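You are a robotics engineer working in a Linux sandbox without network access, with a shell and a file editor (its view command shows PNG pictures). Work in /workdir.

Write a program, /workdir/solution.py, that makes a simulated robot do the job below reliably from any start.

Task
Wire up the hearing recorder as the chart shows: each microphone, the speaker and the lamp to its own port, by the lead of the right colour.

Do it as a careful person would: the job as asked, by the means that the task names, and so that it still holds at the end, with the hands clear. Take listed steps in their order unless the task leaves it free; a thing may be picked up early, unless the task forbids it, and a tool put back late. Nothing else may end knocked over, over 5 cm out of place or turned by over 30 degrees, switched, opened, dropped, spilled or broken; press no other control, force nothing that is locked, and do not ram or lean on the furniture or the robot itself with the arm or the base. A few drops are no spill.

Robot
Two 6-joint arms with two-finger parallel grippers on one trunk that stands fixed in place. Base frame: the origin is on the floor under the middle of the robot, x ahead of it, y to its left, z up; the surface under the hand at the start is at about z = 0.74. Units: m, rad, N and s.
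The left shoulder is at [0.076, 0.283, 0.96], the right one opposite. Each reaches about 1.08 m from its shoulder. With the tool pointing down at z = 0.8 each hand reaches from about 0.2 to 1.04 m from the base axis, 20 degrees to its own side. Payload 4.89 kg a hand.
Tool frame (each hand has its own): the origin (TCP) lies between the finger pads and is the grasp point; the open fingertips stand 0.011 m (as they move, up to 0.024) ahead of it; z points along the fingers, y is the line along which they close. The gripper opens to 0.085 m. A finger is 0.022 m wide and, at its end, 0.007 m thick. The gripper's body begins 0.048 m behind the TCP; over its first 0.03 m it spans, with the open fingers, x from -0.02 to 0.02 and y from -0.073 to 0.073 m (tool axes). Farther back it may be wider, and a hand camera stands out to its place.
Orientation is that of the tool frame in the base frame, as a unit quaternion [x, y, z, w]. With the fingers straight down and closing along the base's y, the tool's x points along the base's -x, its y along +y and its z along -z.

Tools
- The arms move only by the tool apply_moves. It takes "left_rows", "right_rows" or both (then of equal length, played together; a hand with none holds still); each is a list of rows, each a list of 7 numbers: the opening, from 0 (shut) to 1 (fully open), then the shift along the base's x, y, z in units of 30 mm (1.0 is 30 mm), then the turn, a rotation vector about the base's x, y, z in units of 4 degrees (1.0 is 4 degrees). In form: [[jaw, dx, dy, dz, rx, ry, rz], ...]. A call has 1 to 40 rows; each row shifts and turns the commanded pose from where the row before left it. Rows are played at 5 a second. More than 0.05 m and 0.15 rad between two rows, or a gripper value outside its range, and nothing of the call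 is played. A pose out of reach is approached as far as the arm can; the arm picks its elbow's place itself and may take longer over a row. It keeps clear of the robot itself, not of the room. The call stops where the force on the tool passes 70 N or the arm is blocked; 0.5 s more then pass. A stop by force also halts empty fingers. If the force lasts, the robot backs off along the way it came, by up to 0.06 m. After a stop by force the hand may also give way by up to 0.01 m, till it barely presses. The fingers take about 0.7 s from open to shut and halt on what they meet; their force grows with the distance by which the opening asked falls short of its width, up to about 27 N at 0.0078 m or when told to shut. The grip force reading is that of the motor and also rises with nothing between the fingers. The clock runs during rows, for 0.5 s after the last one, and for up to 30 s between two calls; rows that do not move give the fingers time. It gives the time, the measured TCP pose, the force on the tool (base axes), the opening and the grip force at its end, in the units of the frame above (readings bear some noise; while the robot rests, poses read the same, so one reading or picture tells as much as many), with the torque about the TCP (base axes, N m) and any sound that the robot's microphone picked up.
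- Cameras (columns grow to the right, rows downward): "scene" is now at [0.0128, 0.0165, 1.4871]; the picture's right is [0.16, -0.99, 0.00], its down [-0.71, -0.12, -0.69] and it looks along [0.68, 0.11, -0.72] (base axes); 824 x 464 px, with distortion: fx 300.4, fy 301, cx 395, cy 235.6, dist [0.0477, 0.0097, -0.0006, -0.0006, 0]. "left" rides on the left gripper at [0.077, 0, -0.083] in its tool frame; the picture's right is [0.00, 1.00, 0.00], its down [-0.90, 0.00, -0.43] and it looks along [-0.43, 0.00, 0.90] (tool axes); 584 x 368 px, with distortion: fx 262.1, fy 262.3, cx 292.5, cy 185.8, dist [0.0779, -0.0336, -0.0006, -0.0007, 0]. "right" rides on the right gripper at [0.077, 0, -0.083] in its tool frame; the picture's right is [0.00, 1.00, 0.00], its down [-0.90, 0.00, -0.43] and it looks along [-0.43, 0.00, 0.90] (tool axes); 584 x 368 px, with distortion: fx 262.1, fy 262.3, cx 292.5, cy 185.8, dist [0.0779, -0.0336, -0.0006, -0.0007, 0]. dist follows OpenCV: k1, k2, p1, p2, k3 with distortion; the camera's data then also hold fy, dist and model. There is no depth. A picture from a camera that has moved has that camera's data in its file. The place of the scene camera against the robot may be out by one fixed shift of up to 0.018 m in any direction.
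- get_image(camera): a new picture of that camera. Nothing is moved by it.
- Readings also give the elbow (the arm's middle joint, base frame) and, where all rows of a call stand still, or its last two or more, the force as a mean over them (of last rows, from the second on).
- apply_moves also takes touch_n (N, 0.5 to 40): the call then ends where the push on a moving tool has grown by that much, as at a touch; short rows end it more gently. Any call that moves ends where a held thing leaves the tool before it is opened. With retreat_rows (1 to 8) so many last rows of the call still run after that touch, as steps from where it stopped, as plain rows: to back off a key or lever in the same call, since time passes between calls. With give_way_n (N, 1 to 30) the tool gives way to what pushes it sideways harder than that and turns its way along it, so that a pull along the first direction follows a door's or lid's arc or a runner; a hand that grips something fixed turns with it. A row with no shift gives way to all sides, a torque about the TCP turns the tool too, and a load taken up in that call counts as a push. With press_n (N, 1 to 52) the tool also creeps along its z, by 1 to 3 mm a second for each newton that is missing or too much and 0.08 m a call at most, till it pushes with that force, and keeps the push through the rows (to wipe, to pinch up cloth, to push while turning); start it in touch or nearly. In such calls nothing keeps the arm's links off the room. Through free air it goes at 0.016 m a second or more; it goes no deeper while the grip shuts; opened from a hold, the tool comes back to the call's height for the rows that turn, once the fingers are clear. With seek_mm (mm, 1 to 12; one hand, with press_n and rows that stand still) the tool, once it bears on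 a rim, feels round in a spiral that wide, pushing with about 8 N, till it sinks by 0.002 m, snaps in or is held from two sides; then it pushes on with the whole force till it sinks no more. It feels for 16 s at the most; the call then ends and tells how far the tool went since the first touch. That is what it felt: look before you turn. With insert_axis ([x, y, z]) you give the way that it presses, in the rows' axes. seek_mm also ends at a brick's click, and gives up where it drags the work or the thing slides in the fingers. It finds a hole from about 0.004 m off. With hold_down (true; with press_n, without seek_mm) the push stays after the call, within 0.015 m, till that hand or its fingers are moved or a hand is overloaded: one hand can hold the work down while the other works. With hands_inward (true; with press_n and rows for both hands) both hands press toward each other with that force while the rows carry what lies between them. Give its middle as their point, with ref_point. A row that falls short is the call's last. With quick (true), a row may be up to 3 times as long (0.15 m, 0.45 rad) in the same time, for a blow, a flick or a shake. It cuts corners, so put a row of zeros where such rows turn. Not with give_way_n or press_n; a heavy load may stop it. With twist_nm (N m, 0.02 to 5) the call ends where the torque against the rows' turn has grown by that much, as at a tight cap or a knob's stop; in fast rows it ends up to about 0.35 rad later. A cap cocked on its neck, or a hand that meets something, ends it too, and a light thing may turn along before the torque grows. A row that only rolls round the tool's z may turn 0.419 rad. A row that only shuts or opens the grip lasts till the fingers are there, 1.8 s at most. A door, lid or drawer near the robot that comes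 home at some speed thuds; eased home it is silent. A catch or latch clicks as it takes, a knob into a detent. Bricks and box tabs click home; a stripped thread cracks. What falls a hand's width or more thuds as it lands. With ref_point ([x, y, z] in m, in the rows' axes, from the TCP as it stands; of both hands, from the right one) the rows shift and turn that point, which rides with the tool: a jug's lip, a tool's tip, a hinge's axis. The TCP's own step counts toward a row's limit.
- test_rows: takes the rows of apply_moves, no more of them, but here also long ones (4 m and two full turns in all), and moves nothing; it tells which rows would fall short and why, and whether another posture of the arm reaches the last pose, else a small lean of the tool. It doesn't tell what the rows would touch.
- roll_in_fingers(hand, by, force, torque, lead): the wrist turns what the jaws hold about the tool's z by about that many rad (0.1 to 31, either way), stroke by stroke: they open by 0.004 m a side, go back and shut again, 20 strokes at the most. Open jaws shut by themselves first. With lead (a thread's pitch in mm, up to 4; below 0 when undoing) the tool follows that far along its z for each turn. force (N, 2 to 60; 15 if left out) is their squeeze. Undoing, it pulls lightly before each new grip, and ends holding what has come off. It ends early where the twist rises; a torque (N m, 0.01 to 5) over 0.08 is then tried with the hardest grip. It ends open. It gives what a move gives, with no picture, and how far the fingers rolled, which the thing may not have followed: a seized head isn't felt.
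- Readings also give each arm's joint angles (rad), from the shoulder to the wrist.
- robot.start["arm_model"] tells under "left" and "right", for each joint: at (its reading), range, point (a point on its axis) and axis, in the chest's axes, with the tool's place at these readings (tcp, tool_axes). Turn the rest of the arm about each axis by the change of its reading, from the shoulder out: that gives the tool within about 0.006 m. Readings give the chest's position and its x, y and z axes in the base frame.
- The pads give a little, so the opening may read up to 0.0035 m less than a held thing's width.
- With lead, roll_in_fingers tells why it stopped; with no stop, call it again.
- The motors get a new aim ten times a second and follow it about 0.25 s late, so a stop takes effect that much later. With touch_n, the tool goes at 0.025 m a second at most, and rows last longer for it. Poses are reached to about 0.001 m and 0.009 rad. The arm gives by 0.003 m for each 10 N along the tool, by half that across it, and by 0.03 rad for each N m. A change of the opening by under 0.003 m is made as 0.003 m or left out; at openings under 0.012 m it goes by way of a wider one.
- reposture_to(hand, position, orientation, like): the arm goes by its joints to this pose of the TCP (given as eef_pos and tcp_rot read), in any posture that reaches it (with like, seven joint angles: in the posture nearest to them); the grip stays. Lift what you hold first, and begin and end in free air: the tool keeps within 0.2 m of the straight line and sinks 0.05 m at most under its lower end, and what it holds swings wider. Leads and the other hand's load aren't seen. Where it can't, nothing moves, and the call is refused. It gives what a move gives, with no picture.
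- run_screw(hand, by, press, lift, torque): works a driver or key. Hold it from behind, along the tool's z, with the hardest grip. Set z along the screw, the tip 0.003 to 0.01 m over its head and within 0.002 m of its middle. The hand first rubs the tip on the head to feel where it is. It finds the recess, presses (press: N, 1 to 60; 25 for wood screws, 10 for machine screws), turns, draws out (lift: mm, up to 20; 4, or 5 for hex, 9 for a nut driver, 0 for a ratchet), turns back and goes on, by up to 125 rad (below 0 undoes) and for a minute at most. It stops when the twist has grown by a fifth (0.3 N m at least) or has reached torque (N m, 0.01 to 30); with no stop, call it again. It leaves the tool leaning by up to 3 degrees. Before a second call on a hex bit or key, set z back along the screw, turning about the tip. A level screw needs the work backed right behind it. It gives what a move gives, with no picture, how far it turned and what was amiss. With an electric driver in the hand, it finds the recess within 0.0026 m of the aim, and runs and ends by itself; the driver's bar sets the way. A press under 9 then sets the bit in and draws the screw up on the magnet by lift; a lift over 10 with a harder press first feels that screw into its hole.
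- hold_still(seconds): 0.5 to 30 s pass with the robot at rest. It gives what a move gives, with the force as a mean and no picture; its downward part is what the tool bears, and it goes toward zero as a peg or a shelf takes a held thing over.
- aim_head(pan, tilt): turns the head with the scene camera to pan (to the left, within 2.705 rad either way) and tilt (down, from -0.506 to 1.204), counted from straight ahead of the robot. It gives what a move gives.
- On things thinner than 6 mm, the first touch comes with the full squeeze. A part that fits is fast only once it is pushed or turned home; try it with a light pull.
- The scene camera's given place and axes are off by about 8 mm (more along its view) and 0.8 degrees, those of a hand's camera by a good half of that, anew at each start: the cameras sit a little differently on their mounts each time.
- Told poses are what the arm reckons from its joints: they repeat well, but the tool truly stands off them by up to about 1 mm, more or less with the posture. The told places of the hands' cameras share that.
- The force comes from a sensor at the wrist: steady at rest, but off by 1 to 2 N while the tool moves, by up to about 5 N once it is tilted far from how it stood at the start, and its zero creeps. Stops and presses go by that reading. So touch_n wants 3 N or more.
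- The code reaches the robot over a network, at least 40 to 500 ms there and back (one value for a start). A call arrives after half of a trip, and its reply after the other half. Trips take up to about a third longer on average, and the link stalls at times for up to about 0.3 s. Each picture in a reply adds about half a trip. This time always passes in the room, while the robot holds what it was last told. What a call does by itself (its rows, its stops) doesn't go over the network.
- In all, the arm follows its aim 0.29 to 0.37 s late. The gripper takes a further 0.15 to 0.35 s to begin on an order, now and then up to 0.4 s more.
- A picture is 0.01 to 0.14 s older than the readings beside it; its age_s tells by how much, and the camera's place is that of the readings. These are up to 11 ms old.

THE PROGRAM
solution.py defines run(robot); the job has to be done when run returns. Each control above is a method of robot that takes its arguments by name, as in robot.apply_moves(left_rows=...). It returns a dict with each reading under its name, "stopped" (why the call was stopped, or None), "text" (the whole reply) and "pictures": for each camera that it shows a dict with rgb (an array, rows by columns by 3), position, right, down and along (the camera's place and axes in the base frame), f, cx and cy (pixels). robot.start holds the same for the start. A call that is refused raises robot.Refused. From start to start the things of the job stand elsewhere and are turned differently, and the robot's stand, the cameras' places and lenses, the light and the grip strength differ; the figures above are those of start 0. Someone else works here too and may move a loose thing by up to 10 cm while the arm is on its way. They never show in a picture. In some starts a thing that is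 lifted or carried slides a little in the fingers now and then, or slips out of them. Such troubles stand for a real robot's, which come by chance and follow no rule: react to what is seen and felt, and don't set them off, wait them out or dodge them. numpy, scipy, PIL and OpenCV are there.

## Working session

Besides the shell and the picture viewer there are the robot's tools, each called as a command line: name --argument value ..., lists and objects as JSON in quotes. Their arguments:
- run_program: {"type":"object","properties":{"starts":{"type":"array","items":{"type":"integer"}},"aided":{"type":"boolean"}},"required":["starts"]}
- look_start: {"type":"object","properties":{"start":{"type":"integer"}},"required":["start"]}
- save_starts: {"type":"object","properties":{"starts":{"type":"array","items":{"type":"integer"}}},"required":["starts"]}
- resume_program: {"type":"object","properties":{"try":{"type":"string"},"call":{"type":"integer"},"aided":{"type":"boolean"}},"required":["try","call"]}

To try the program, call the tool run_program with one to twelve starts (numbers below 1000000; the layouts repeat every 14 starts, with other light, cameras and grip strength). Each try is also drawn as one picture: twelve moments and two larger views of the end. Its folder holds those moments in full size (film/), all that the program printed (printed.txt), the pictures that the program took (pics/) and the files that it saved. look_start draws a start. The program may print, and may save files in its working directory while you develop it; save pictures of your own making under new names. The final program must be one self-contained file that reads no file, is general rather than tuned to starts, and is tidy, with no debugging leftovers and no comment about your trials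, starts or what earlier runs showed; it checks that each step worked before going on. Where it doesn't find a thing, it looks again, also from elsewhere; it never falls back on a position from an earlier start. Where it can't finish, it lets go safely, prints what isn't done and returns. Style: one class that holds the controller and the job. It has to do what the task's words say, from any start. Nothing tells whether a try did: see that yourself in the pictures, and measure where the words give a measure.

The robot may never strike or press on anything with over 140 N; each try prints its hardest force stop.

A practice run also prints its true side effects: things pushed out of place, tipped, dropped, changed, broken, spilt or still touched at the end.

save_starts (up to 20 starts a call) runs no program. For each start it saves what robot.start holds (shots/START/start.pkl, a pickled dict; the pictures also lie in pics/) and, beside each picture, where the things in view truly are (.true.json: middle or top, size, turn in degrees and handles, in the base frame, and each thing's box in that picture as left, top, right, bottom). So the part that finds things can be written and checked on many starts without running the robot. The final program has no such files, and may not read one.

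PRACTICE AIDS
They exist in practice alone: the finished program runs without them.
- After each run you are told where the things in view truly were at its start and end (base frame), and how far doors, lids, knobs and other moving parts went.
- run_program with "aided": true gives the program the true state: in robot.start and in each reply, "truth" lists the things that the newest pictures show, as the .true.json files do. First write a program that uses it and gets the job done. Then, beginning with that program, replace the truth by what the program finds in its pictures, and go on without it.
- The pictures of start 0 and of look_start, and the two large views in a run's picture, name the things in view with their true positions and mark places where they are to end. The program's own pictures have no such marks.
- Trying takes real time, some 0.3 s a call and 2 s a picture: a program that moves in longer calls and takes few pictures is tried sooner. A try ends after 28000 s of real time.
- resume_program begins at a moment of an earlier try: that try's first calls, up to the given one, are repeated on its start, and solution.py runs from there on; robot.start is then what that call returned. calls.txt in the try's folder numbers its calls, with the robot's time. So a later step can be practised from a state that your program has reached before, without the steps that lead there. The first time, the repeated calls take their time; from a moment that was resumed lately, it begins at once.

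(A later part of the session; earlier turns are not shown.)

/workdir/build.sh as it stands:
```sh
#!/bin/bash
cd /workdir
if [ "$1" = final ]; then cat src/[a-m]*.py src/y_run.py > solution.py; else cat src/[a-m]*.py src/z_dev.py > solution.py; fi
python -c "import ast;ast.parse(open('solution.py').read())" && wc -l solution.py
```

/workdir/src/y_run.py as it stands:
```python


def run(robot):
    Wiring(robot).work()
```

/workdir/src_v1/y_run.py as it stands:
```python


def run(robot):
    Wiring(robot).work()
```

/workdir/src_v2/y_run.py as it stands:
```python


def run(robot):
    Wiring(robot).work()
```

```bash
cd /workdir && ./build.sh final && wc -l solution.py && sed -n 1,420p solution.py
```

```text
1116 solution.py
1116 solution.py
"""Wires up the hearing recorder as its chart shows.

The hand cameras find the sockets, and the words over them are matched with the words on the chart.
Each plug is then pinched off the mat and pushed straight into its socket until it is heard to snap in.
Everything stands on a loose board, so against a stiff socket the other hand holds that board down.
"""
import functools
import itertools
from types import SimpleNamespace

import cv2
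import numpy as np
from scipy import ndimage
from scipy.optimize import least_squares, linear_sum_assignment
from scipy.spatial.transform import Rotation
from scipy.stats import theilslopes

HANDS = ("left", "right")
SIDE = {"left": 1, "right": -1}
OTHER = {"left": "right", "right": "left"}
UP = np.array([0.0, 0.0, 1.0])
SURFACE_Z = 0.74
MAX_ROWS = 40
JAW_SPAN = 0.085
FINGER_THICK = 0.007
FINGER_REACH = 0.024  # the shut fingers' ends, from the TCP
FINGER_END = 0.0097  # an open finger's rounded end, from the TCP: toward the camera, and as far ahead
MOUNT_PLAY = np.array([0.004, 0.004, 0.006, 0.01, 0.01, 0.01])
SOCKET_KINDS = ((0.0019, 0.0031, 0.014), (0.0029, 0.0041, 0.010))  # radius of hole and ring, length of the pin
CHART_VIEWS = ((0.01, 0.02, 0.3, 49), (0.02, 0, 0.32, 45), (0, 0.05, 0.28, 52), (0.01, -0.05, 0.3, 49),
               (0, 0, 0.26, 55), (-0.02, 0.06, 0.28, 55))  # ahead, aside, up, lean
HUES = {"red": 0, "orange": 24, "yellow": 48, "green": 135, "blue": 218}
COLOURS = (*HUES, "white")
PLUG_PARTS = ((0, 0.024, 0.0063), (-0.018, 0.013, 0.0036), (-0.030, 0.012, 0.002))
PLUG_LENGTH, PLUG_WIDTH = 0.023, 0.013
LEAN = np.radians(20)
GRIP_BACK, GRIP_RISE = 0.0115, 0.0207
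PICK_OPENING, CORD_OPENING = 0.025, 0.015
FEELING = ((0, 0), (0, 0.002), (0, -0.002), (0.002, 0.001), (-0.002, -0.001), (0.002, -0.001), (-0.002, 0.001),
           (0, 0.004), (0, -0.004))
FREE_LEADS, HELD_LEADS = (0.0045, 0.006), (0.008, 0.010, 0.012, 0.0145)
FLATTENING_LEADS = (0.007, 0.008, 0.008, 0)
STALL = 0.0006
CATCH_DEPTH = 0.005
HOLDING_FORCE = 35


def heading(yaw):
    return np.array([np.cos(yaw), np.sin(yaw), 0.0])


def frame(yaw):
    """Ahead, left and up, as rows."""
    return np.array([heading(yaw), heading(yaw + np.pi / 2), UP])


def wrap(angle):
    return (angle + np.pi) % (2 * np.pi) - np.pi


def tool_turn(yaw, lean):
    """Fingers down, then leaning by `lean` toward the heading `yaw`, with the camera behind them."""
    return Rotation.from_euler("ZY", [yaw, np.pi - lean])


def make_view(picture, mount=np.zeros(6), tool=None):
    """A picture with its camera model.

    `mount` corrects the told camera pose by a shift and a turn in the camera's own axes;
    `tool` is the pose of the hand that took the picture.
    """
    axes = np.array([picture[key] for key in ("right", "down", "along")], float)
    return SimpleNamespace(
        picture=picture, tool=tool, rgb=np.asarray(picture["rgb"], np.uint8),
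        position=np.array(picture["position"], float) + mount[:3] @ axes,
        axes=Rotation.from_rotvec(mount[3:]).as_matrix().T @ axes,
        focal=np.array([picture["f"], picture.get("fy", picture["f"])]),
        centre=np.array([picture["cx"], picture["cy"]]),
        dist=np.array(picture.get("dist", np.zeros(5)), float))


def remount(view, mount):
    return make_view(view.picture, mount, view.tool)


def project(view, points):
    local = (np.asarray(points) - view.position) @ view.axes.T
    flat = np.clip(local[..., :2] / np.maximum(local[..., 2:], 1e-3), -3, 3)
    x, y = flat[..., 0], flat[..., 1]
    k1, k2, p1, p2, k3 = view.dist
    r2 = np.minimum(x * x + y * y, 2.5)
    gain = 1 + r2 * (k1 + r2 * (k2 + r2 * k3))
    bent = [x * gain + 2 * p1 * x * y + p2 * (r2 + 2 * x * x), y * gain + p1 * (r2 + 2 * y * y) + 2 * p2 * x * y]
    return np.stack(bent, -1) * view.focal + view.centre


def rays(view, pixels):
    flat = (np.asarray(pixels, float).reshape(-1, 1, 2) - view.centre) / view.focal
    flat = cv2.undistortPoints(flat, np.eye(3), view.dist).reshape(-1, 2)
    ways = np.c_[flat, np.ones(len(flat))] @ view.axes
    return ways / np.linalg.norm(ways, axis=1, keepdims=True)


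def on_plane(origin, ways, point, normal):
    return origin + ways * ((point - origin) @ normal / (ways @ normal))[..., None]


def warp(view, image, points):
    """The picture-sized `image`, sampled at a grid of points in the room; zero outside the picture."""
    pixels = project(view, points).astype(np.float32)
    return cv2.remap(image, pixels[..., 0], pixels[..., 1], cv2.INTER_LINEAR)


def grid(middle, right, down, width, height, step):
    """Points of a plane, `step` apart, as the rows and columns of a picture of it."""
    across, along = (step * np.arange(-round(size / step / 2), round(size / step / 2) + 1) for size in (width, height))
    return middle + along[:, None, None] * down + across[None, :, None] * right


def tint(rgb):
    """Red and blue against green, as logarithms: a colour without its brightness."""
    level = np.log(np.asarray(rgb, np.float32) + 8)
    return level[..., [0, 2]] - level[..., 1:2]


def is_pale(rgb, floor):
    """Where a picture has the mat's pale grey-green and is brighter than `floor`."""
    return (rgb[..., 1] > floor) & (np.abs(tint(rgb) - (0, -0.18)).max(-1) < 0.17)


def find_mat(view):
    """The pale mat under the leads in a scene picture: the middle of its far edge, its heading, width and depth."""
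    step = 0.004
    points = grid(np.array([0.8, 0, SURFACE_Z]), heading(np.pi / 2), heading(0), 2.0, 1.2, step)
    rgb = cv2.GaussianBlur(warp(view, view.rgb, points), (0, 0), 0.8)
    found = []
    for floor in (90, 120, 150):
        pale = cv2.morphologyEx(is_pale(rgb, floor).astype(np.uint8), cv2.MORPH_OPEN, np.ones((3, 3)))
        pale = cv2.morphologyEx(pale, cv2.MORPH_CLOSE, np.ones((3, 7)))
        parts, count = ndimage.label(cv2.morphologyEx(pale, cv2.MORPH_OPEN, np.ones((25, 15))))
        for label in range(1, count + 1):
            part = points[parts == label]
            bounds = {a: [np.percentile(part @ heading(b), [1, 99]) for b in (a, a + np.pi / 2)]
                      for a in np.radians(np.arange(-40, 40, 0.5))}
            yaw = min(bounds, key=lambda a: np.prod(np.diff(bounds[a])))
            (near, far), (right, left) = bounds[yaw]
            filled = len(part) * step ** 2 / ((far - near) * (left - right))
            if 0.15 < far - near < 0.35 and left - right > 0.6 and filled > 0.7:
                middle = far * heading(yaw) + (left + right) / 2 * heading(yaw + np.pi / 2) + SURFACE_Z * UP
                found.append((filled * (left - right), middle, yaw, left - right, far - near))
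    return max(found, key=lambda f: f[0])[1:] if found else None


def find_mat_edge(view, guess, yaw):
    """The point of the mat's far edge that lies ahead of or behind `guess`, from a hand picture."""
    points = grid(guess - 0.04 * heading(yaw), heading(yaw + np.pi / 2), heading(yaw), 0.3, 0.26, 0.002)
    share = is_pale(warp(view, view.rgb, points), 70).mean(1)
    drop = np.array([share[row - 25:row].mean() - share[row:row + 6].mean() for row in range(25, len(share) - 6)])
    good = np.flatnonzero(drop > 0.4)
    if not len(good):
        return None
    return points[25 + good[0] + drop[good[0]:good[0] + 8].argmax()].mean(0)


# Paths

def between(start, end, step):
    """Poses from `start` (left out) to `end`, easing in and out, at most about `step` apart."""
    shift, swing = end[0] - start[0], (end[1] * start[1].inv()).as_rotvec()
    count = int(np.ceil(1.3 * max(np.linalg.norm(shift) / step, np.linalg.norm(swing) / 0.13, 0.1)))
    even = np.arange(1, count + 1) / count
    shares = even - 0.3 * np.sin(2 * np.pi * even) / (2 * np.pi)
    return [(start[0] + share * shift, Rotation.from_rotvec(share * swing) * start[1]) for share in shares]


def to_rows(path, jaw):
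    return [[float(jaw), *map(float, (b[0] - a[0]) / 0.03), *map(float, (b[1] * a[1].inv()).as_rotvec(degrees=True) / 4)]
            for a, b in zip(path, path[1:])]


def nearest_on_path(path, place):
    fine = [pose for a, b in zip(path, path[1:]) for pose in between(a, b, 0.0002)]
    return min(fine, key=lambda pose: np.linalg.norm(pose[0] - place))


# Sockets and the hand cameras' mounts

def best_spots(score, least, reach):
    """The peaks of a score map, best first: (score, row, column), to a fraction of a cell."""
    def offset(three):
        return 0.5 * (three[0] - three[2]) / min(three[0] - 2 * three[1] + three[2], -1e-9)

    peaks = (score > least) & (score == cv2.dilate(score, np.ones((reach, reach))))
    spots = [(score[r, c], r + offset(score[r - 1:r + 2, c]), c + offset(score[r, c - 1:c + 2]))
             for r, c in np.argwhere(peaks[1:-1, 1:-1]) + 1]
    return sorted(spots, reverse=True)


def match(image, model, window):
    score = cv2.matchTemplate(image, model, cv2.TM_CCOEFF_NORMED, mask=window.astype(np.float32))
    return np.nan_to_num(score, posinf=0, neginf=0)


def find_rings(view, middle, yaw, width, height, least=0.72):
    """Sockets (a hole in a light ring) on the upright plane through `middle`, best first: (score, pixel, kind)."""
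    step, half = 0.0003, 22
    right = heading(yaw - np.pi / 2)
    points = grid(middle, right, -UP, width + 2 * half * step, height + 2 * half * step, step)
    face = warp(view, np.sqrt(view.rgb.mean(-1, dtype=np.float32) + 4), points)
    radius = np.hypot(*np.mgrid[-half:half + 1, -half:half + 1]) * step
    kinds = [0] * len(SOCKET_KINDS)
    for (kind, (hole, rim, _)), depth in itertools.product(enumerate(SOCKET_KINDS), (0.2, 1.0, 3.0)):
        model = cv2.GaussianBlur(np.where(radius < hole, -depth, radius < rim).astype(np.float32), (0, 0), 1.6)
        kinds[kind] = np.maximum(kinds[kind], match(face, model, radius < rim + 0.0025))
    score, kind = np.max(kinds, 0), np.argmax(kinds, 0)
    score[cv2.erode(face, np.ones((25, 25)))[half:-half, half:-half] < 1.9] = 0
    return [(value, project(view, points[half, half] + step * (column * right - row * UP)), kind[round(row), round(column)])
            for value, row, column in best_spots(score, least, 15)]


def find_fingertips(view):
    """The open fingers' tips against the mat: (point in the room, pixel) for each one that is seen."""
    step, half = 0.0002, 30
    place, turn = view.tool
    toward, across = turn.apply([1, 0, 0]), turn.apply([0, 1, 0])
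    x, y = np.mgrid[-half:half + 1, -half:half + 1] * step
    found = []
    for side in (1, -1):
        tip = place + turn.apply([FINGER_END, side * (JAW_SPAN + FINGER_THICK) / 2, FINGER_END])
        points = grid(tip, side * across, toward, 0.04, 0.05, step)
        shade = np.clip(warp(view, view.rgb.max(-1).astype(np.float32), points), 50, 110)
        finger = (x < 0) & (y > -FINGER_THICK / 2) & (y < FINGER_THICK / 2 - 0.75 * x)
        model = cv2.GaussianBlur(1 - finger.astype(np.float32), (0, 0), 1.5)
        for _, row, column in best_spots(match(shade, model, np.abs(x) < 0.004), 0.8, 15)[:1]:
            found.append((tip, project(view, points[half, half] + step * (column * side * across + row * toward))))
    return found


def triangulate(sightings):
    """The point nearest to the rays of (view, pixel) pairs, and its worst miss in pixels."""
    across = [np.eye(3) - np.outer(way, way) for way in (rays(view, pixel)[0] for view, pixel in sightings)]
    pull = sum(m @ view.position for m, (view, _) in zip(across, sightings))
    point = np.linalg.lstsq(sum(across), pull, rcond=None)[0]
    return point, max(np.linalg.norm(project(view, point) - pixel) for view, pixel in sightings)


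def track_sockets(views, edge, yaw):
    """The row of sockets over the mat's far edge: for each, its kind and its (view number, pixel) sightings."""
    ahead, left = heading(yaw), heading(yaw + np.pi / 2)
    seen = [(number, *ring) for number, view in enumerate(views) for ring in
            find_rings(view, edge + ((view.position - edge) @ left) * left + 0.03 * UP, yaw, 0.32, 0.05)]
    if len(seen) < 4:
        return []
    number, score, pixels, kind = (np.array(column) for column in zip(*seen))
    origin = np.array([views[n].position for n in number])
    way = np.array([rays(views[n], pixel)[0] for n, pixel in zip(number, pixels)])

    def row_at(depth):
        """Where the rays meet the upright plane `depth` behind the edge, and the height at which most agree."""
        hits = origin + way * (((edge - origin) @ ahead + depth) / (way @ ahead))[:, None]
        close = (np.linalg.norm(hits[:, None] - hits, axis=-1) < 0.003) & (number[:, None] != number)
        votes = (np.abs(hits[:, None, 2] - hits[:, 2]) < 0.002) @ (close.sum(1) * (score - 0.7))
        return votes.max(), hits, hits[votes.argmax(), 2]

    _, hits, level = max((row_at(depth) for depth in np.arange(-0.04, 0.025, 0.001)), key=lambda row: row[0])
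    members = np.flatnonzero(np.abs(hits[:, 2] - level) < 0.0055)
    members = members[np.argsort(-hits[members] @ left)]
    tracks = []
    for group in np.split(members, 1 + np.flatnonzero(np.abs(np.diff(hits[members] @ left)) > 0.012)):
        for count in range(min(len(group), 6), 1, -1):
            fits = [(triangulate([(views[number[i]], pixels[i]) for i in some])[1], some)
                    for some in itertools.combinations(group, count) if len(set(number[list(some)])) == count]
            if fits and min(fits)[0] < 4:
                best = list(min(fits)[1])
                tracks.append((np.bincount(kind[best], score[best]).argmax(), list(zip(number[best], pixels[best]))))
                break
    return tracks


def line_of(places, near):
    """The upright plane through a row of places: its point next to `near`, and the heading that faces it."""
    places = np.array(places)
    yaw = -np.arctan(theilslopes(places[:, 0], places[:, 1])[0])
    return near + np.median((places - near) @ heading(yaw)) * heading(yaw), yaw


def fit_mount(views, tracks, tip_view, tips):
    """The camera's true seat on the hand, from sockets seen in several views and from the fingertips."""
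    def misses(mount):
        moved = [remount(view, mount) for view in views]
        errors = [mount / MOUNT_PLAY]
        for _, track in tracks:
            point, _ = triangulate([(moved[n], pixel) for n, pixel in track])
            errors += [(project(moved[n], point) - pixel) / 0.4 for n, pixel in track]
        errors += [(project(remount(tip_view, mount), tip) - pixel) / 0.2 for tip, pixel in tips]
        return np.concatenate(errors)

    return least_squares(misses, np.zeros(6), x_scale=MOUNT_PLAY, loss="soft_l1", f_scale=2.0).x


# Plugs

def ramp(value, low, high):
    return np.clip((value - low) / (high - low), 0, 1).astype(np.float32)


def hue_of(rgb):
    return cv2.cvtColor(np.float32(rgb).reshape(-1, 1, 3), cv2.COLOR_RGB2HSV)[..., 0].reshape(rgb.shape[:-1])


def hue_gap(hue, colour):
    return np.abs((hue - HUES[colour] + 180) % 360 - 180)


def vividness(rgb):
    return np.ptp(rgb, axis=-1) / (rgb.max(-1) + 10)


def balanced(view, edge, yaw):
    """The picture, smoothed, with its colours scaled so that the mat is grey."""
    points = grid(edge - 0.11 * heading(yaw), heading(yaw + np.pi / 2), heading(yaw), 0.7, 0.18, 0.003)
    mat = warp(view, view.rgb, points).reshape(-1, 3)
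    mat = mat[is_pale(mat, 60) & (mat.max(1) < 250)].astype(np.float32)
    gains = np.median(mat / mat[:, 1:2], 0) if len(mat) > 100 else 1
    return cv2.GaussianBlur(view.rgb.astype(np.float32), (0, 0), 0.8) / gains


def colour_share(rgb, colour):
    """How far, from 0 to 1, each pixel may belong to a lead of this colour, in light or in shade."""
    vivid = vividness(rgb)
    if colour != "white":
        return ramp(hue_gap(hue_of(rgb), colour), 35, 25) * ramp(vivid, 0.2, 0.5)
    blue = np.where(vivid < 0.25, tint(rgb)[..., 1], 0)
    around = (cv2.medianBlur(np.uint8(np.clip(128 + 400 * blue, 0, 255)), 91) - 128.0) / 400
    return ramp(blue - around, 0.015, 0.06) * ramp(vivid, 0.25, 0.18) * ramp(rgb[..., 2], 30, 60)


def lit_hue(rgb):
    """The hue of the brightest coloured pixels, or None if few are coloured."""
    vivid = vividness(rgb) > 0.35
    if vivid.mean() < 0.04:
        return None
    rgb = rgb[vivid]
    lit = rgb[rgb.max(1) >= np.percentile(rgb.max(1), 60)]
    shaded, clipped = ramp(lit.mean(0).max(), 140, 70), np.mean(lit[:, 0] > 250)
    return float(hue_of(lit.mean(0)) + 8 * shaded - 9 * clipped)  # shade reddens a warm colour, overexposure yellows it


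def colour_name(rgb):
    hue = lit_hue(rgb)
    return "white" if hue is None else min(HUES, key=lambda colour: hue_gap(hue, colour))


def plug_outline(view, middle, yaw, step, half):
    """A plug as the camera would see it, drawn on the level plane through the middle of its body."""
    canvas = np.zeros((2 * half + 1, 2 * half + 1), np.uint8)
    signs = np.array(list(itertools.product((-1, 1), repeat=3)))
    for along, length, radius in PLUG_PARTS:
        sizes = np.array([length / 2, radius, radius]) - 0.2 * radius * (1 - np.eye(3))
        corners = middle + ((signs[:, None] * sizes).reshape(-1, 3) + (along, 0, 0)) @ frame(yaw)
        cells = (on_plane(view.position, corners - view.position, middle, UP) - middle)[:, :2] / step + half
        cv2.fillConvexPoly(canvas, cv2.convexHull(np.round(16 * cells).astype(np.int32)), 1, cv2.LINE_8, 4)
    return cv2.GaussianBlur(canvas.astype(np.float32), (0, 0), 0.8)


def fit_plug(view, share, middle, yaws, step, reach):
    """The plug near `middle` that best explains the colour map `share`, or None."""
    half = round(0.044 / step)
    patch = warp(view, share, grid(middle, heading(0), heading(np.pi / 2), *[2 * (half * step + reach)] * 2, step))
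    rim = cv2.getStructuringElement(cv2.MORPH_ELLIPSE, (2 * round(0.005 / step) + 1,) * 2)
    fits = []
    for yaw in yaws:
        model = plug_outline(view, middle, yaw, step, half)
        score = match(patch, model, cv2.dilate(model, rim) > 0.5)
        for value, row, column in best_spots(score, 0.3, 3)[:1]:
            place = middle + step * np.array([column - len(score) // 2, row - len(score) // 2, 0])
            covered = np.sum(patch[round(row):, round(column):][:len(model), :len(model)] * model) / model.sum()
            fits.append(SimpleNamespace(place=place, yaw=wrap(yaw), score=value * min(1, covered / 0.5), view=view))
    return max(fits, key=lambda fit: fit.score, default=None)


def pin_contrast(view, plug):
    """How much darker than the ground on both its sides the pin shows, from 0 to 1."""
    ahead, left, _ = frame(plug.yaw)
    patch = warp(view, view.rgb.mean(-1, dtype=np.float32), grid(plug.place + 0.02 * ahead, left, ahead, 0.02, 0.012, 0.0005))
    patch = cv2.blur(patch, (3, 4)) + 5
    return float(np.max(1 - patch[:, 10:-10] / np.minimum(patch[:, :-20], patch[:, 20:])))


def find_plugs(view, rgb, colour, points):
    """The plugs of this colour that lie within the level grid `points` (cells of 1 mm), best first."""
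    share = colour_share(rgb, colour)
    plan = warp(view, share, points)
    thick = cv2.GaussianBlur(plan, (0, 0), 4) - cv2.GaussianBlur(plan, (0, 0), 10)
    spots = [points[round(row), round(column)] for _, row, column in best_spots(thick, 0.17, 21)]
    size = 0.006 if colour == "white" else 0.024  # a hue is told best in the light, white with nothing else in view
    spots = [spot for spot in spots if colour_name(warp(view, rgb, grid(spot, *frame(0)[:2], size, size, 0.001))) == colour]
    plugs = []
    for spot in spots[:12]:
        plug = fit_plug(view, share, spot, np.radians(np.arange(0, 360, 12)), 0.001, 0.02)
        if plug and plug.score > 0.5:
            plug = fit_plug(view, share, plug.place, plug.yaw + np.radians(np.arange(-10, 11, 2)), 0.0005, 0.003)
        if plug and plug.score > 0.5 and np.linalg.norm(points - plug.place, axis=-1).min() < 0.002:
            plugs.append(plug)
    plugs = sorted((plug for plug in plugs if pin_contrast(view, plug) > 0.15), key=lambda plug: -plug.score)
    return [plug for rank, plug in enumerate(plugs)
            if all(np.linalg.norm(plug.place - better.place) > 0.018 for better in plugs[:rank])]


def any_lead(rgb):
    return np.max([colour_share(rgb, colour) for colour in COLOURS], 0)


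def cover(view, share, middle, yaw, length, width):
    """The mean of a colour map over a level strip."""
    return warp(view, share, grid(middle, *frame(yaw)[:2], length, width, 0.001)).mean()


def clear_cord(rgb, colour, plug):
    """Follows the cord back from a plug, in the plug's picture. Gives the spot with the most room for the fingers."""
```

```bash
cd /workdir && cat build.sh && ls src keep && cat ed.py
```

```text
#!/bin/bash
cd /workdir
if [ "$1" = final ]; then cat src/[a-m]*.py src/y_run.py > solution.py; else cat src/[a-m]*.py src/z_dev.py > solution.py; fi
python -c "import ast;ast.parse(open('solution.py').read())" && wc -l solution.py
keep:
final_v1.py

src:
a_view.py
b_path.py
c_sock.py
d_plug.py
e_chart.py
f_plan.py
m_ctl.py
y_run.py
z_dev.py
class F:
    def __init__(s,p): s.p=p; s.s=open(p).read()
    def __enter__(s): return s
    def __exit__(s,e,*a):
        if not e: open(s.p,'w').write(s.s)
    def sub(s,a,b,new):
        i=s.s.index(a); j=s.s.index(b,i) if b else len(s.s); s.s=s.s[:i]+new+s.s[j:]
    def rep(s,a,b):
        assert a in s.s,a; s.s=s.s.replace(a,b)
```

```bash
cd /workdir && sed -n 420,720p solution.py
```

```text
    """Follows the cord back from a plug, in the plug's picture. Gives the spot with the most room for the fingers."""
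    own, taken = colour_share(rgb, colour), any_lead(rgb)
    place, yaw, spots = plug.place - 0.025 * heading(plug.yaw), plug.yaw, []
    for number in range(8):
        seen, yaw = max((cover(plug.view, own, place - 0.01 * heading(way), way, 0.02, 0.002), way)
                        for way in yaw + np.radians(np.arange(-15, 16, 3)))
        place = place - 0.008 * heading(yaw)
        clutter = cover(plug.view, taken, place, yaw, 0.03, CORD_OPENING + 2 * FINGER_THICK + 0.004)
        spots.append(SimpleNamespace(place=place, yaw=yaw, cost=clutter + 0.3 * (1 - seen) + 0.005 * number))
    return min(spots, key=lambda spot: spot.cost)


# The chart and the labels

def runs(flags, gap=0):
    """(start, stop) of each run of true values; runs up to `gap` apart count as one."""
    marked = np.flatnonzero(flags)
    return [(run[0], run[-1] + 1) for run in np.split(marked, 1 + np.flatnonzero(np.diff(marked) > gap + 1)) if len(run)]


def word_print(patch, gap):
    """The light word in the middle of a dark patch, cut to its outline and scaled to a fixed size, or None."""
    ground, ink = np.percentile(patch, [20, 98])
    if ink < 1.12 * ground + 5:
        return None
    patch = (patch - ground) / (ink - ground)
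    middle = patch.shape[1] // 2
    lines = runs((patch[:, middle // 2:-middle // 2] > 0.5).mean(1) > 0.08)
    top, bottom = max(lines, key=np.diff, default=(0, 0))
    words = [(a, b) for a, b in runs((patch[top:bottom] > 0.5).sum(0) > 2, gap) if a < middle < b]
    if not words:
        return None
    word = cv2.resize(np.float32(patch[top:bottom, slice(*words[0])]), (72, 16), interpolation=cv2.INTER_AREA)
    word = cv2.GaussianBlur(word, (0, 0), 0.9)
    word = word - cv2.GaussianBlur(word, (0, 0), 5)
    return ((word - word.mean()) / np.linalg.norm(word - word.mean())).ravel()


def read_label(view, socket, yaw):
    """The print of the word over a socket, or None."""
    points = grid(socket + 0.0165 * UP, heading(yaw - np.pi / 2), -UP, 0.062, 0.0125, 0.0002)
    patch = warp(view, view.rgb.mean(-1, dtype=np.float32) + 1, points)
    return word_print(patch, 26) if patch.min() >= 1 else None


def find_sheet(view, edge, yaw):
    """The white sheet that stands behind the devices: its corners (clockwise from top left) on an upright plane."""
    step = 0.001
    points = grid(edge + 0.2 * heading(yaw) + 0.06 * UP, heading(yaw - np.pi / 2), -UP, 0.9, 0.5, step)
    white = warp(view, view.rgb.min(-1), points)
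    white = cv2.morphologyEx(np.uint8(white > 0.7 * np.percentile(white[white > 0], 97)), cv2.MORPH_OPEN, np.ones((3, 3)))
    outlines = cv2.findContours(white, cv2.RETR_EXTERNAL, cv2.CHAIN_APPROX_NONE)[0]
    outline = max(outlines, key=cv2.contourArea, default=None)
    if outline is None or cv2.contourArea(outline) < 8000:
        return None
    hull = cv2.approxPolyDP(cv2.convexHull(outline, clockwise=False), 1.5, True)[:, 0]
    spans = np.roll(hull, -1, 0) - hull
    sides = []
    for way in ((0, -1), (1, 0), (0, 1), (-1, 0)):
        first = np.argmax(spans @ way * (spans @ way > 0.8 * np.linalg.norm(spans, axis=1)))
        sides.append(np.cross([*hull[first], 1.0], [*(hull[first] + spans[first]), 1.0]))
    corners = np.cross(sides, np.roll(sides, -1, 0))
    if not corners[:, 2].all():
        return None
    return points[0, 0] + step * (corners[:, :2] / corners[:, 2:]) @ [heading(yaw - np.pi / 2), -UP]


def flatten_sheet(view, corners, width=720, height=720):
    """The sheet seen square on, scaled so that its paper is white (255)."""
    square = np.float32([(0, 0), (width, 0), (width, height), (0, height)])
    plane = np.array([corners[1] - corners[0], corners[3] - corners[0]])
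    onto = cv2.getPerspectiveTransform(square, np.float32((corners - corners[0]) @ np.linalg.pinv(plane)))
    cells = cv2.perspectiveTransform(np.float32(np.dstack(np.meshgrid(range(width), range(height)))), onto)
    sheet = warp(view, view.rgb.astype(np.float32), corners[0] + cells @ plane)
    return 255 * sheet / np.percentile(sheet.reshape(-1, 3), 75, axis=0)


def read_chart(sheet):
    """The chart's rows, each a lead drawn between two boxed words: (print, print, hue or None for white)."""
    grey = sheet.mean(-1)
    boxed = cv2.morphologyEx(np.uint8((grey < 215) & (vividness(sheet) < 0.25)), cv2.MORPH_OPEN, np.ones((3, 3)))
    boxed[:, :6] = boxed[:, -6:] = 0
    columns = runs(boxed[len(grey) // 6:-len(grey) // 5].mean(0) > 0.4, 20)
    columns = [(a, b) for a, b in columns if b - a > 80]
    if len(columns) != 2:
        return []
    (left, inner), (outer, right) = columns
    shade = ndimage.gaussian_filter1d(np.percentile(grey[:, left + 5:inner - 5], 12, axis=1), 1.5)
    ink = np.percentile(shade, 25)
    rows = []
    for top, bottom in runs((shade < ink + 0.17 * (255 - ink)) & (boxed[:, left:inner].mean(1) > 0.2)):
        if 45 < bottom - top < 130 and boxed[top:bottom, outer:right].mean() > 0.35:
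            words = [word_print(grey[top + 3:bottom - 3, a + 5:b - 5], 60) for a, b in columns]
            if all(word is not None for word in words):
                rows.append((*words, lit_hue(sheet[top:bottom, inner + 5:outer - 5])))
    return rows


def name_colours(hues):
    """A different lead colour for each hue of the chart; None if they don't fit."""
    gaps = np.array([[hue_gap(hue, name) if hue is not None and name in HUES else 90 * (name in HUES or hue is not None)
                      for name in COLOURS] for hue in hues])
    rows, picks = linear_sum_assignment(gaps ** 2)
    return [COLOURS[pick] for pick in picks] if len(rows) == len(hues) and gaps[rows, picks].max() < 35 else None


def match_words(likeness):
    """For each word of the chart (rows, two for each lead) its socket (columns), and by how much that reading leads."""
    words, sockets = linear_sum_assignment(-likeness)
    total = likeness[words, sockets].sum()
    lead = likeness[words, sockets].min() - 0.55
    for word, socket in zip(words, sockets):
        barred = likeness.copy()
        barred[[word, word ^ 1], socket] = -1
        lead = min(lead, total - barred[linear_sum_assignment(-barred)].sum())
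    return sockets, lead


# The order of work

def cluster(sightings, reach):
    """Sightings of plugs, grouped by place, the best-supported group first."""
    groups = []
    for plug in sorted(sightings, key=lambda plug: -plug.score):
        near = [group for group in groups if np.linalg.norm(group[0].place - plug.place) < reach]
        if near:
            near[0].append(plug)
        else:
            groups.append([plug])
    return sorted(groups, key=lambda group: -sum(plug.score - 0.5 for plug in group))


def best_order(starts, goals, done):
    """The order of plugging that keeps cables off the loose plugs and leaves each lead uncrossed.

    `starts` and `goals` are the ends' places across the mat; ends 2n and 2n + 1 belong to one lead.
    """
    def trouble(end, seated):
        now = [goals[other] if other in seated else starts[other] for other in range(len(goals))]
        cost = sum(4 * max(0, 1 - abs(now[end] - now[other]) / 0.04) ** 2 for other in seated)
        cost += sum((now[end] - now[2 * lead]) * (now[end] - now[2 * lead + 1]) < 0 for lead in {other // 2 for other in seated})
        if end ^ 1 not in seated:
            span = (goals[end] - now[end ^ 1]) * np.sign(goals[end] - goals[end ^ 1])
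            cost += 6 * (span < 0) + 5 * abs(goals[end] - now[end])
        return cost

    @functools.cache
    def finish(seated):
        options = [(trouble(end, seated) + finish(seated | {end})[0], (end, *finish(seated | {end})[1]))
                   for end in range(len(goals)) if end not in seated]
        return min(options, default=(0, ()))

    return finish(frozenset(done))[1]


class Wiring:
    """Drives the two arms and does the job."""

    def __init__(self, robot):
        self.robot = robot
        self.reply = robot.start
        self.aim = {hand: self.pose(hand) for hand in HANDS}
        self.jaw = dict.fromkeys(HANDS, 1.0)
        self.mount = {hand: np.zeros(6) for hand in HANDS}
        self.sounds = []
        self.busy = None  # the hand that is over the mat
        self.edge = self.yaw = self.width = self.depth = None  # the middle of the mat's far edge, its heading and size
        self.level = {}  # for each hand, the height of a lying plug's axis
        self.sockets = []
        self.sightings = {colour: [] for colour in COLOURS}
        self.ends = []  # the sockets that the chart names, two for each lead

    # Controller

    def pose(self, hand):
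        return np.array(self.reply[f"{hand}_eef_pos"]), Rotation.from_quat(self.reply[f"{hand}_tcp_rot"])

    def force(self, hand):
        return np.array(self.reply[f"{hand}_wrist_force"])

    def heard(self, sound):
        return any(sound in line for line in self.sounds)

    def play(self, hand, poses, rest=0, **options):
        """Takes the hand through the poses, one a row, then rests for some rows. False if it was stopped."""
        poses = list(poses)
        poses += [poses[-1] if poses else self.aim[hand]] * rest
        for first in range(0, len(poses), MAX_ROWS):
            path = [self.aim[hand]] + poses[first:first + MAX_ROWS]
            self.reply = self.robot.apply_moves(**{f"{hand}_rows": to_rows(path, self.jaw[hand])}, **options)
            self.sounds += [line for line in self.reply["text"].splitlines() if line.startswith("heard")]
            place, turn = self.pose(hand)
            if self.reply["stopped"]:
                self.aim[hand] = nearest_on_path(path, place) if "row's line" in self.reply["stopped"] else (place, turn)
                return False
            self.aim[hand] = path[-1]
        return True

    def move(self, hand, *stops, step=0.035, **options):
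        """Goes through the poses `stops` on straight lines and comes to rest. False if it was stopped or fell short."""
        poses = [pose for a, b in zip((self.aim[hand],) + stops, stops) for pose in between(a, b, step)]
        if not self.play(hand, poses, 2, **options):
            return False
        place, turn = self.aim[hand] = self.pose(hand)
        return np.linalg.norm(place - stops[-1][0]) < 0.006 and (turn * stops[-1][1].inv()).magnitude() < 0.05

    def set_jaw(self, hand, width):
        self.jaw[hand] = width / JAW_SPAN
        self.play(hand, [], rest=3)

    def look(self, camera):
        picture = self.robot.get_image(camera=camera)["pictures"][camera]
        if camera == "scene":
            return make_view(picture)
        return make_view(picture, self.mount[camera], self.pose(camera))

    # Getting about

    def over_mat(self, ahead, left, up, lean, swing=0):
        """A pose from the middle of the mat's far edge; `lean` and `swing` are in degrees."""
        return self.edge + (ahead, left, up) @ frame(self.yaw), tool_turn(self.yaw + np.radians(swing), np.radians(lean))

    def across(self, place):
        return (place - self.edge) @ heading(self.yaw + np.pi / 2)

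    def hand_for(self, across):
        return "left" if across + self.edge[1] / 2 > 0 else "right"

    def fly(self, hand, pose):
        """Takes an empty hand up and then to a pose in free air. False if the arm falls short of it."""
        for _ in range(3):
            place, turn = self.aim[hand]
            clear = min(pose[0][2], SURFACE_Z + 0.12)
            lifted = [(place + (clear - place[2]) * UP, turn)] if place[2] < clear - 0.015 else []
            arrived = self.move(hand, *lifted, pose)
            if not self.reply["stopped"]:
                return arrived
        raise RuntimeError(f"the {hand} arm was stopped on its way: {self.reply['stopped']}")

    def park(self, hand):
        self.fly(hand, self.over_mat(-0.3, SIDE[hand] * 0.38, 0.24, 0))

    def look_from(self, hand, pose):
        """A picture from a hand at this pose, with the other hand out of its way."""
        if self.busy == OTHER[hand]:
            self.park(self.busy)
        self.busy = hand
        self.fly(hand, pose)
        return self.look(hand)

    # Surveying

    def find_workplace(self):
        """Finds the mat with the head camera, then its far edge with both hand cameras."""
        found = find_mat(make_view(self.robot.start["pictures"]["scene"]))
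        for pan, tilt in ((0, 0.8), (0.3, 0.7), (-0.3, 0.7), (0, 1.0), (0, 0.55)):
            if found:
                break
            for hand in HANDS:
                self.move(hand, (np.array([0.45, SIDE[hand] * 0.55, 1.0]), tool_turn(0, 0)))
            self.reply = self.robot.aim_head(pan=pan, tilt=tilt)
            found = find_mat(self.look("scene"))
        if not found:
            raise RuntimeError("the mat with the leads was not found")
        self.edge, self.yaw, self.width, self.depth = found
        for hand in HANDS:
            self.park(hand)
        for back, up in ((0.15, 0.2), (0.2, 0.24), (0.1, 0.24)):
            ends = [find_mat_edge(self.look_from(hand, self.over_mat(-back, SIDE[hand] * 0.2, up, 12)),
                                  self.over_mat(0, SIDE[hand] * 0.2, 0, 0)[0], self.yaw) for hand in HANDS]
            if all(end is not None for end in ends) and abs((ends[0] - ends[1]) @ heading(self.yaw)) < 0.04:
                self.edge, self.yaw = np.mean(ends, 0), np.arctan2(*(ends[0] - ends[1])[1::-1]) - np.pi / 2
                return
        raise RuntimeError("the mat's far edge was not found")

    def see_fingertips(self, hand):
        for back, across in ((0.23, 0.2), (0.21, 0.16), (0.25, 0.24), (0.23, 0.1)):
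            view = self.look_from(hand, self.over_mat(-back, SIDE[hand] * across, 0.13, 0))
            tips = find_fingertips(view)
            if len(tips) == 2:
                return view, tips
        raise RuntimeError(f"the {hand} camera doesn't show its fingertips")

    def survey(self, hand, shift):
        """Looks along this hand's half of the row: sets its camera right and notes sockets, labels and plugs."""
        self.jaw[hand] = 1.0
        tip_view, tips = self.see_fingertips(hand)
        stations = zip(np.linspace(self.width / 2, -0.02, 7) + shift, itertools.cycle(((35, 0), (25, -12), (35, 0), (25, 12))))
        views = [self.look_from(hand, self.over_mat(-0.052, SIDE[hand] * across, 0.095, lean, SIDE[hand] * swing))
                 for across, (lean, swing) in stations]
        face = self.edge, self.yaw
        for _ in range(2):  # the rings are matched again on the plane that the first round measures
            tracks = track_sockets(views, *face)
            if len(tracks) < 4:
                return
            self.mount[hand] = fit_mount(views, tracks, tip_view, tips)
            views = [remount(view, self.mount[hand]) for view in views]
            fixes = [triangulate([(views[number], pixel) for number, pixel in track]) for _, track in tracks]
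            face = line_of([place for place, _ in fixes], self.edge)
        for (kind, _), (place, miss) in zip(tracks, fixes):
            if miss < 2:
```

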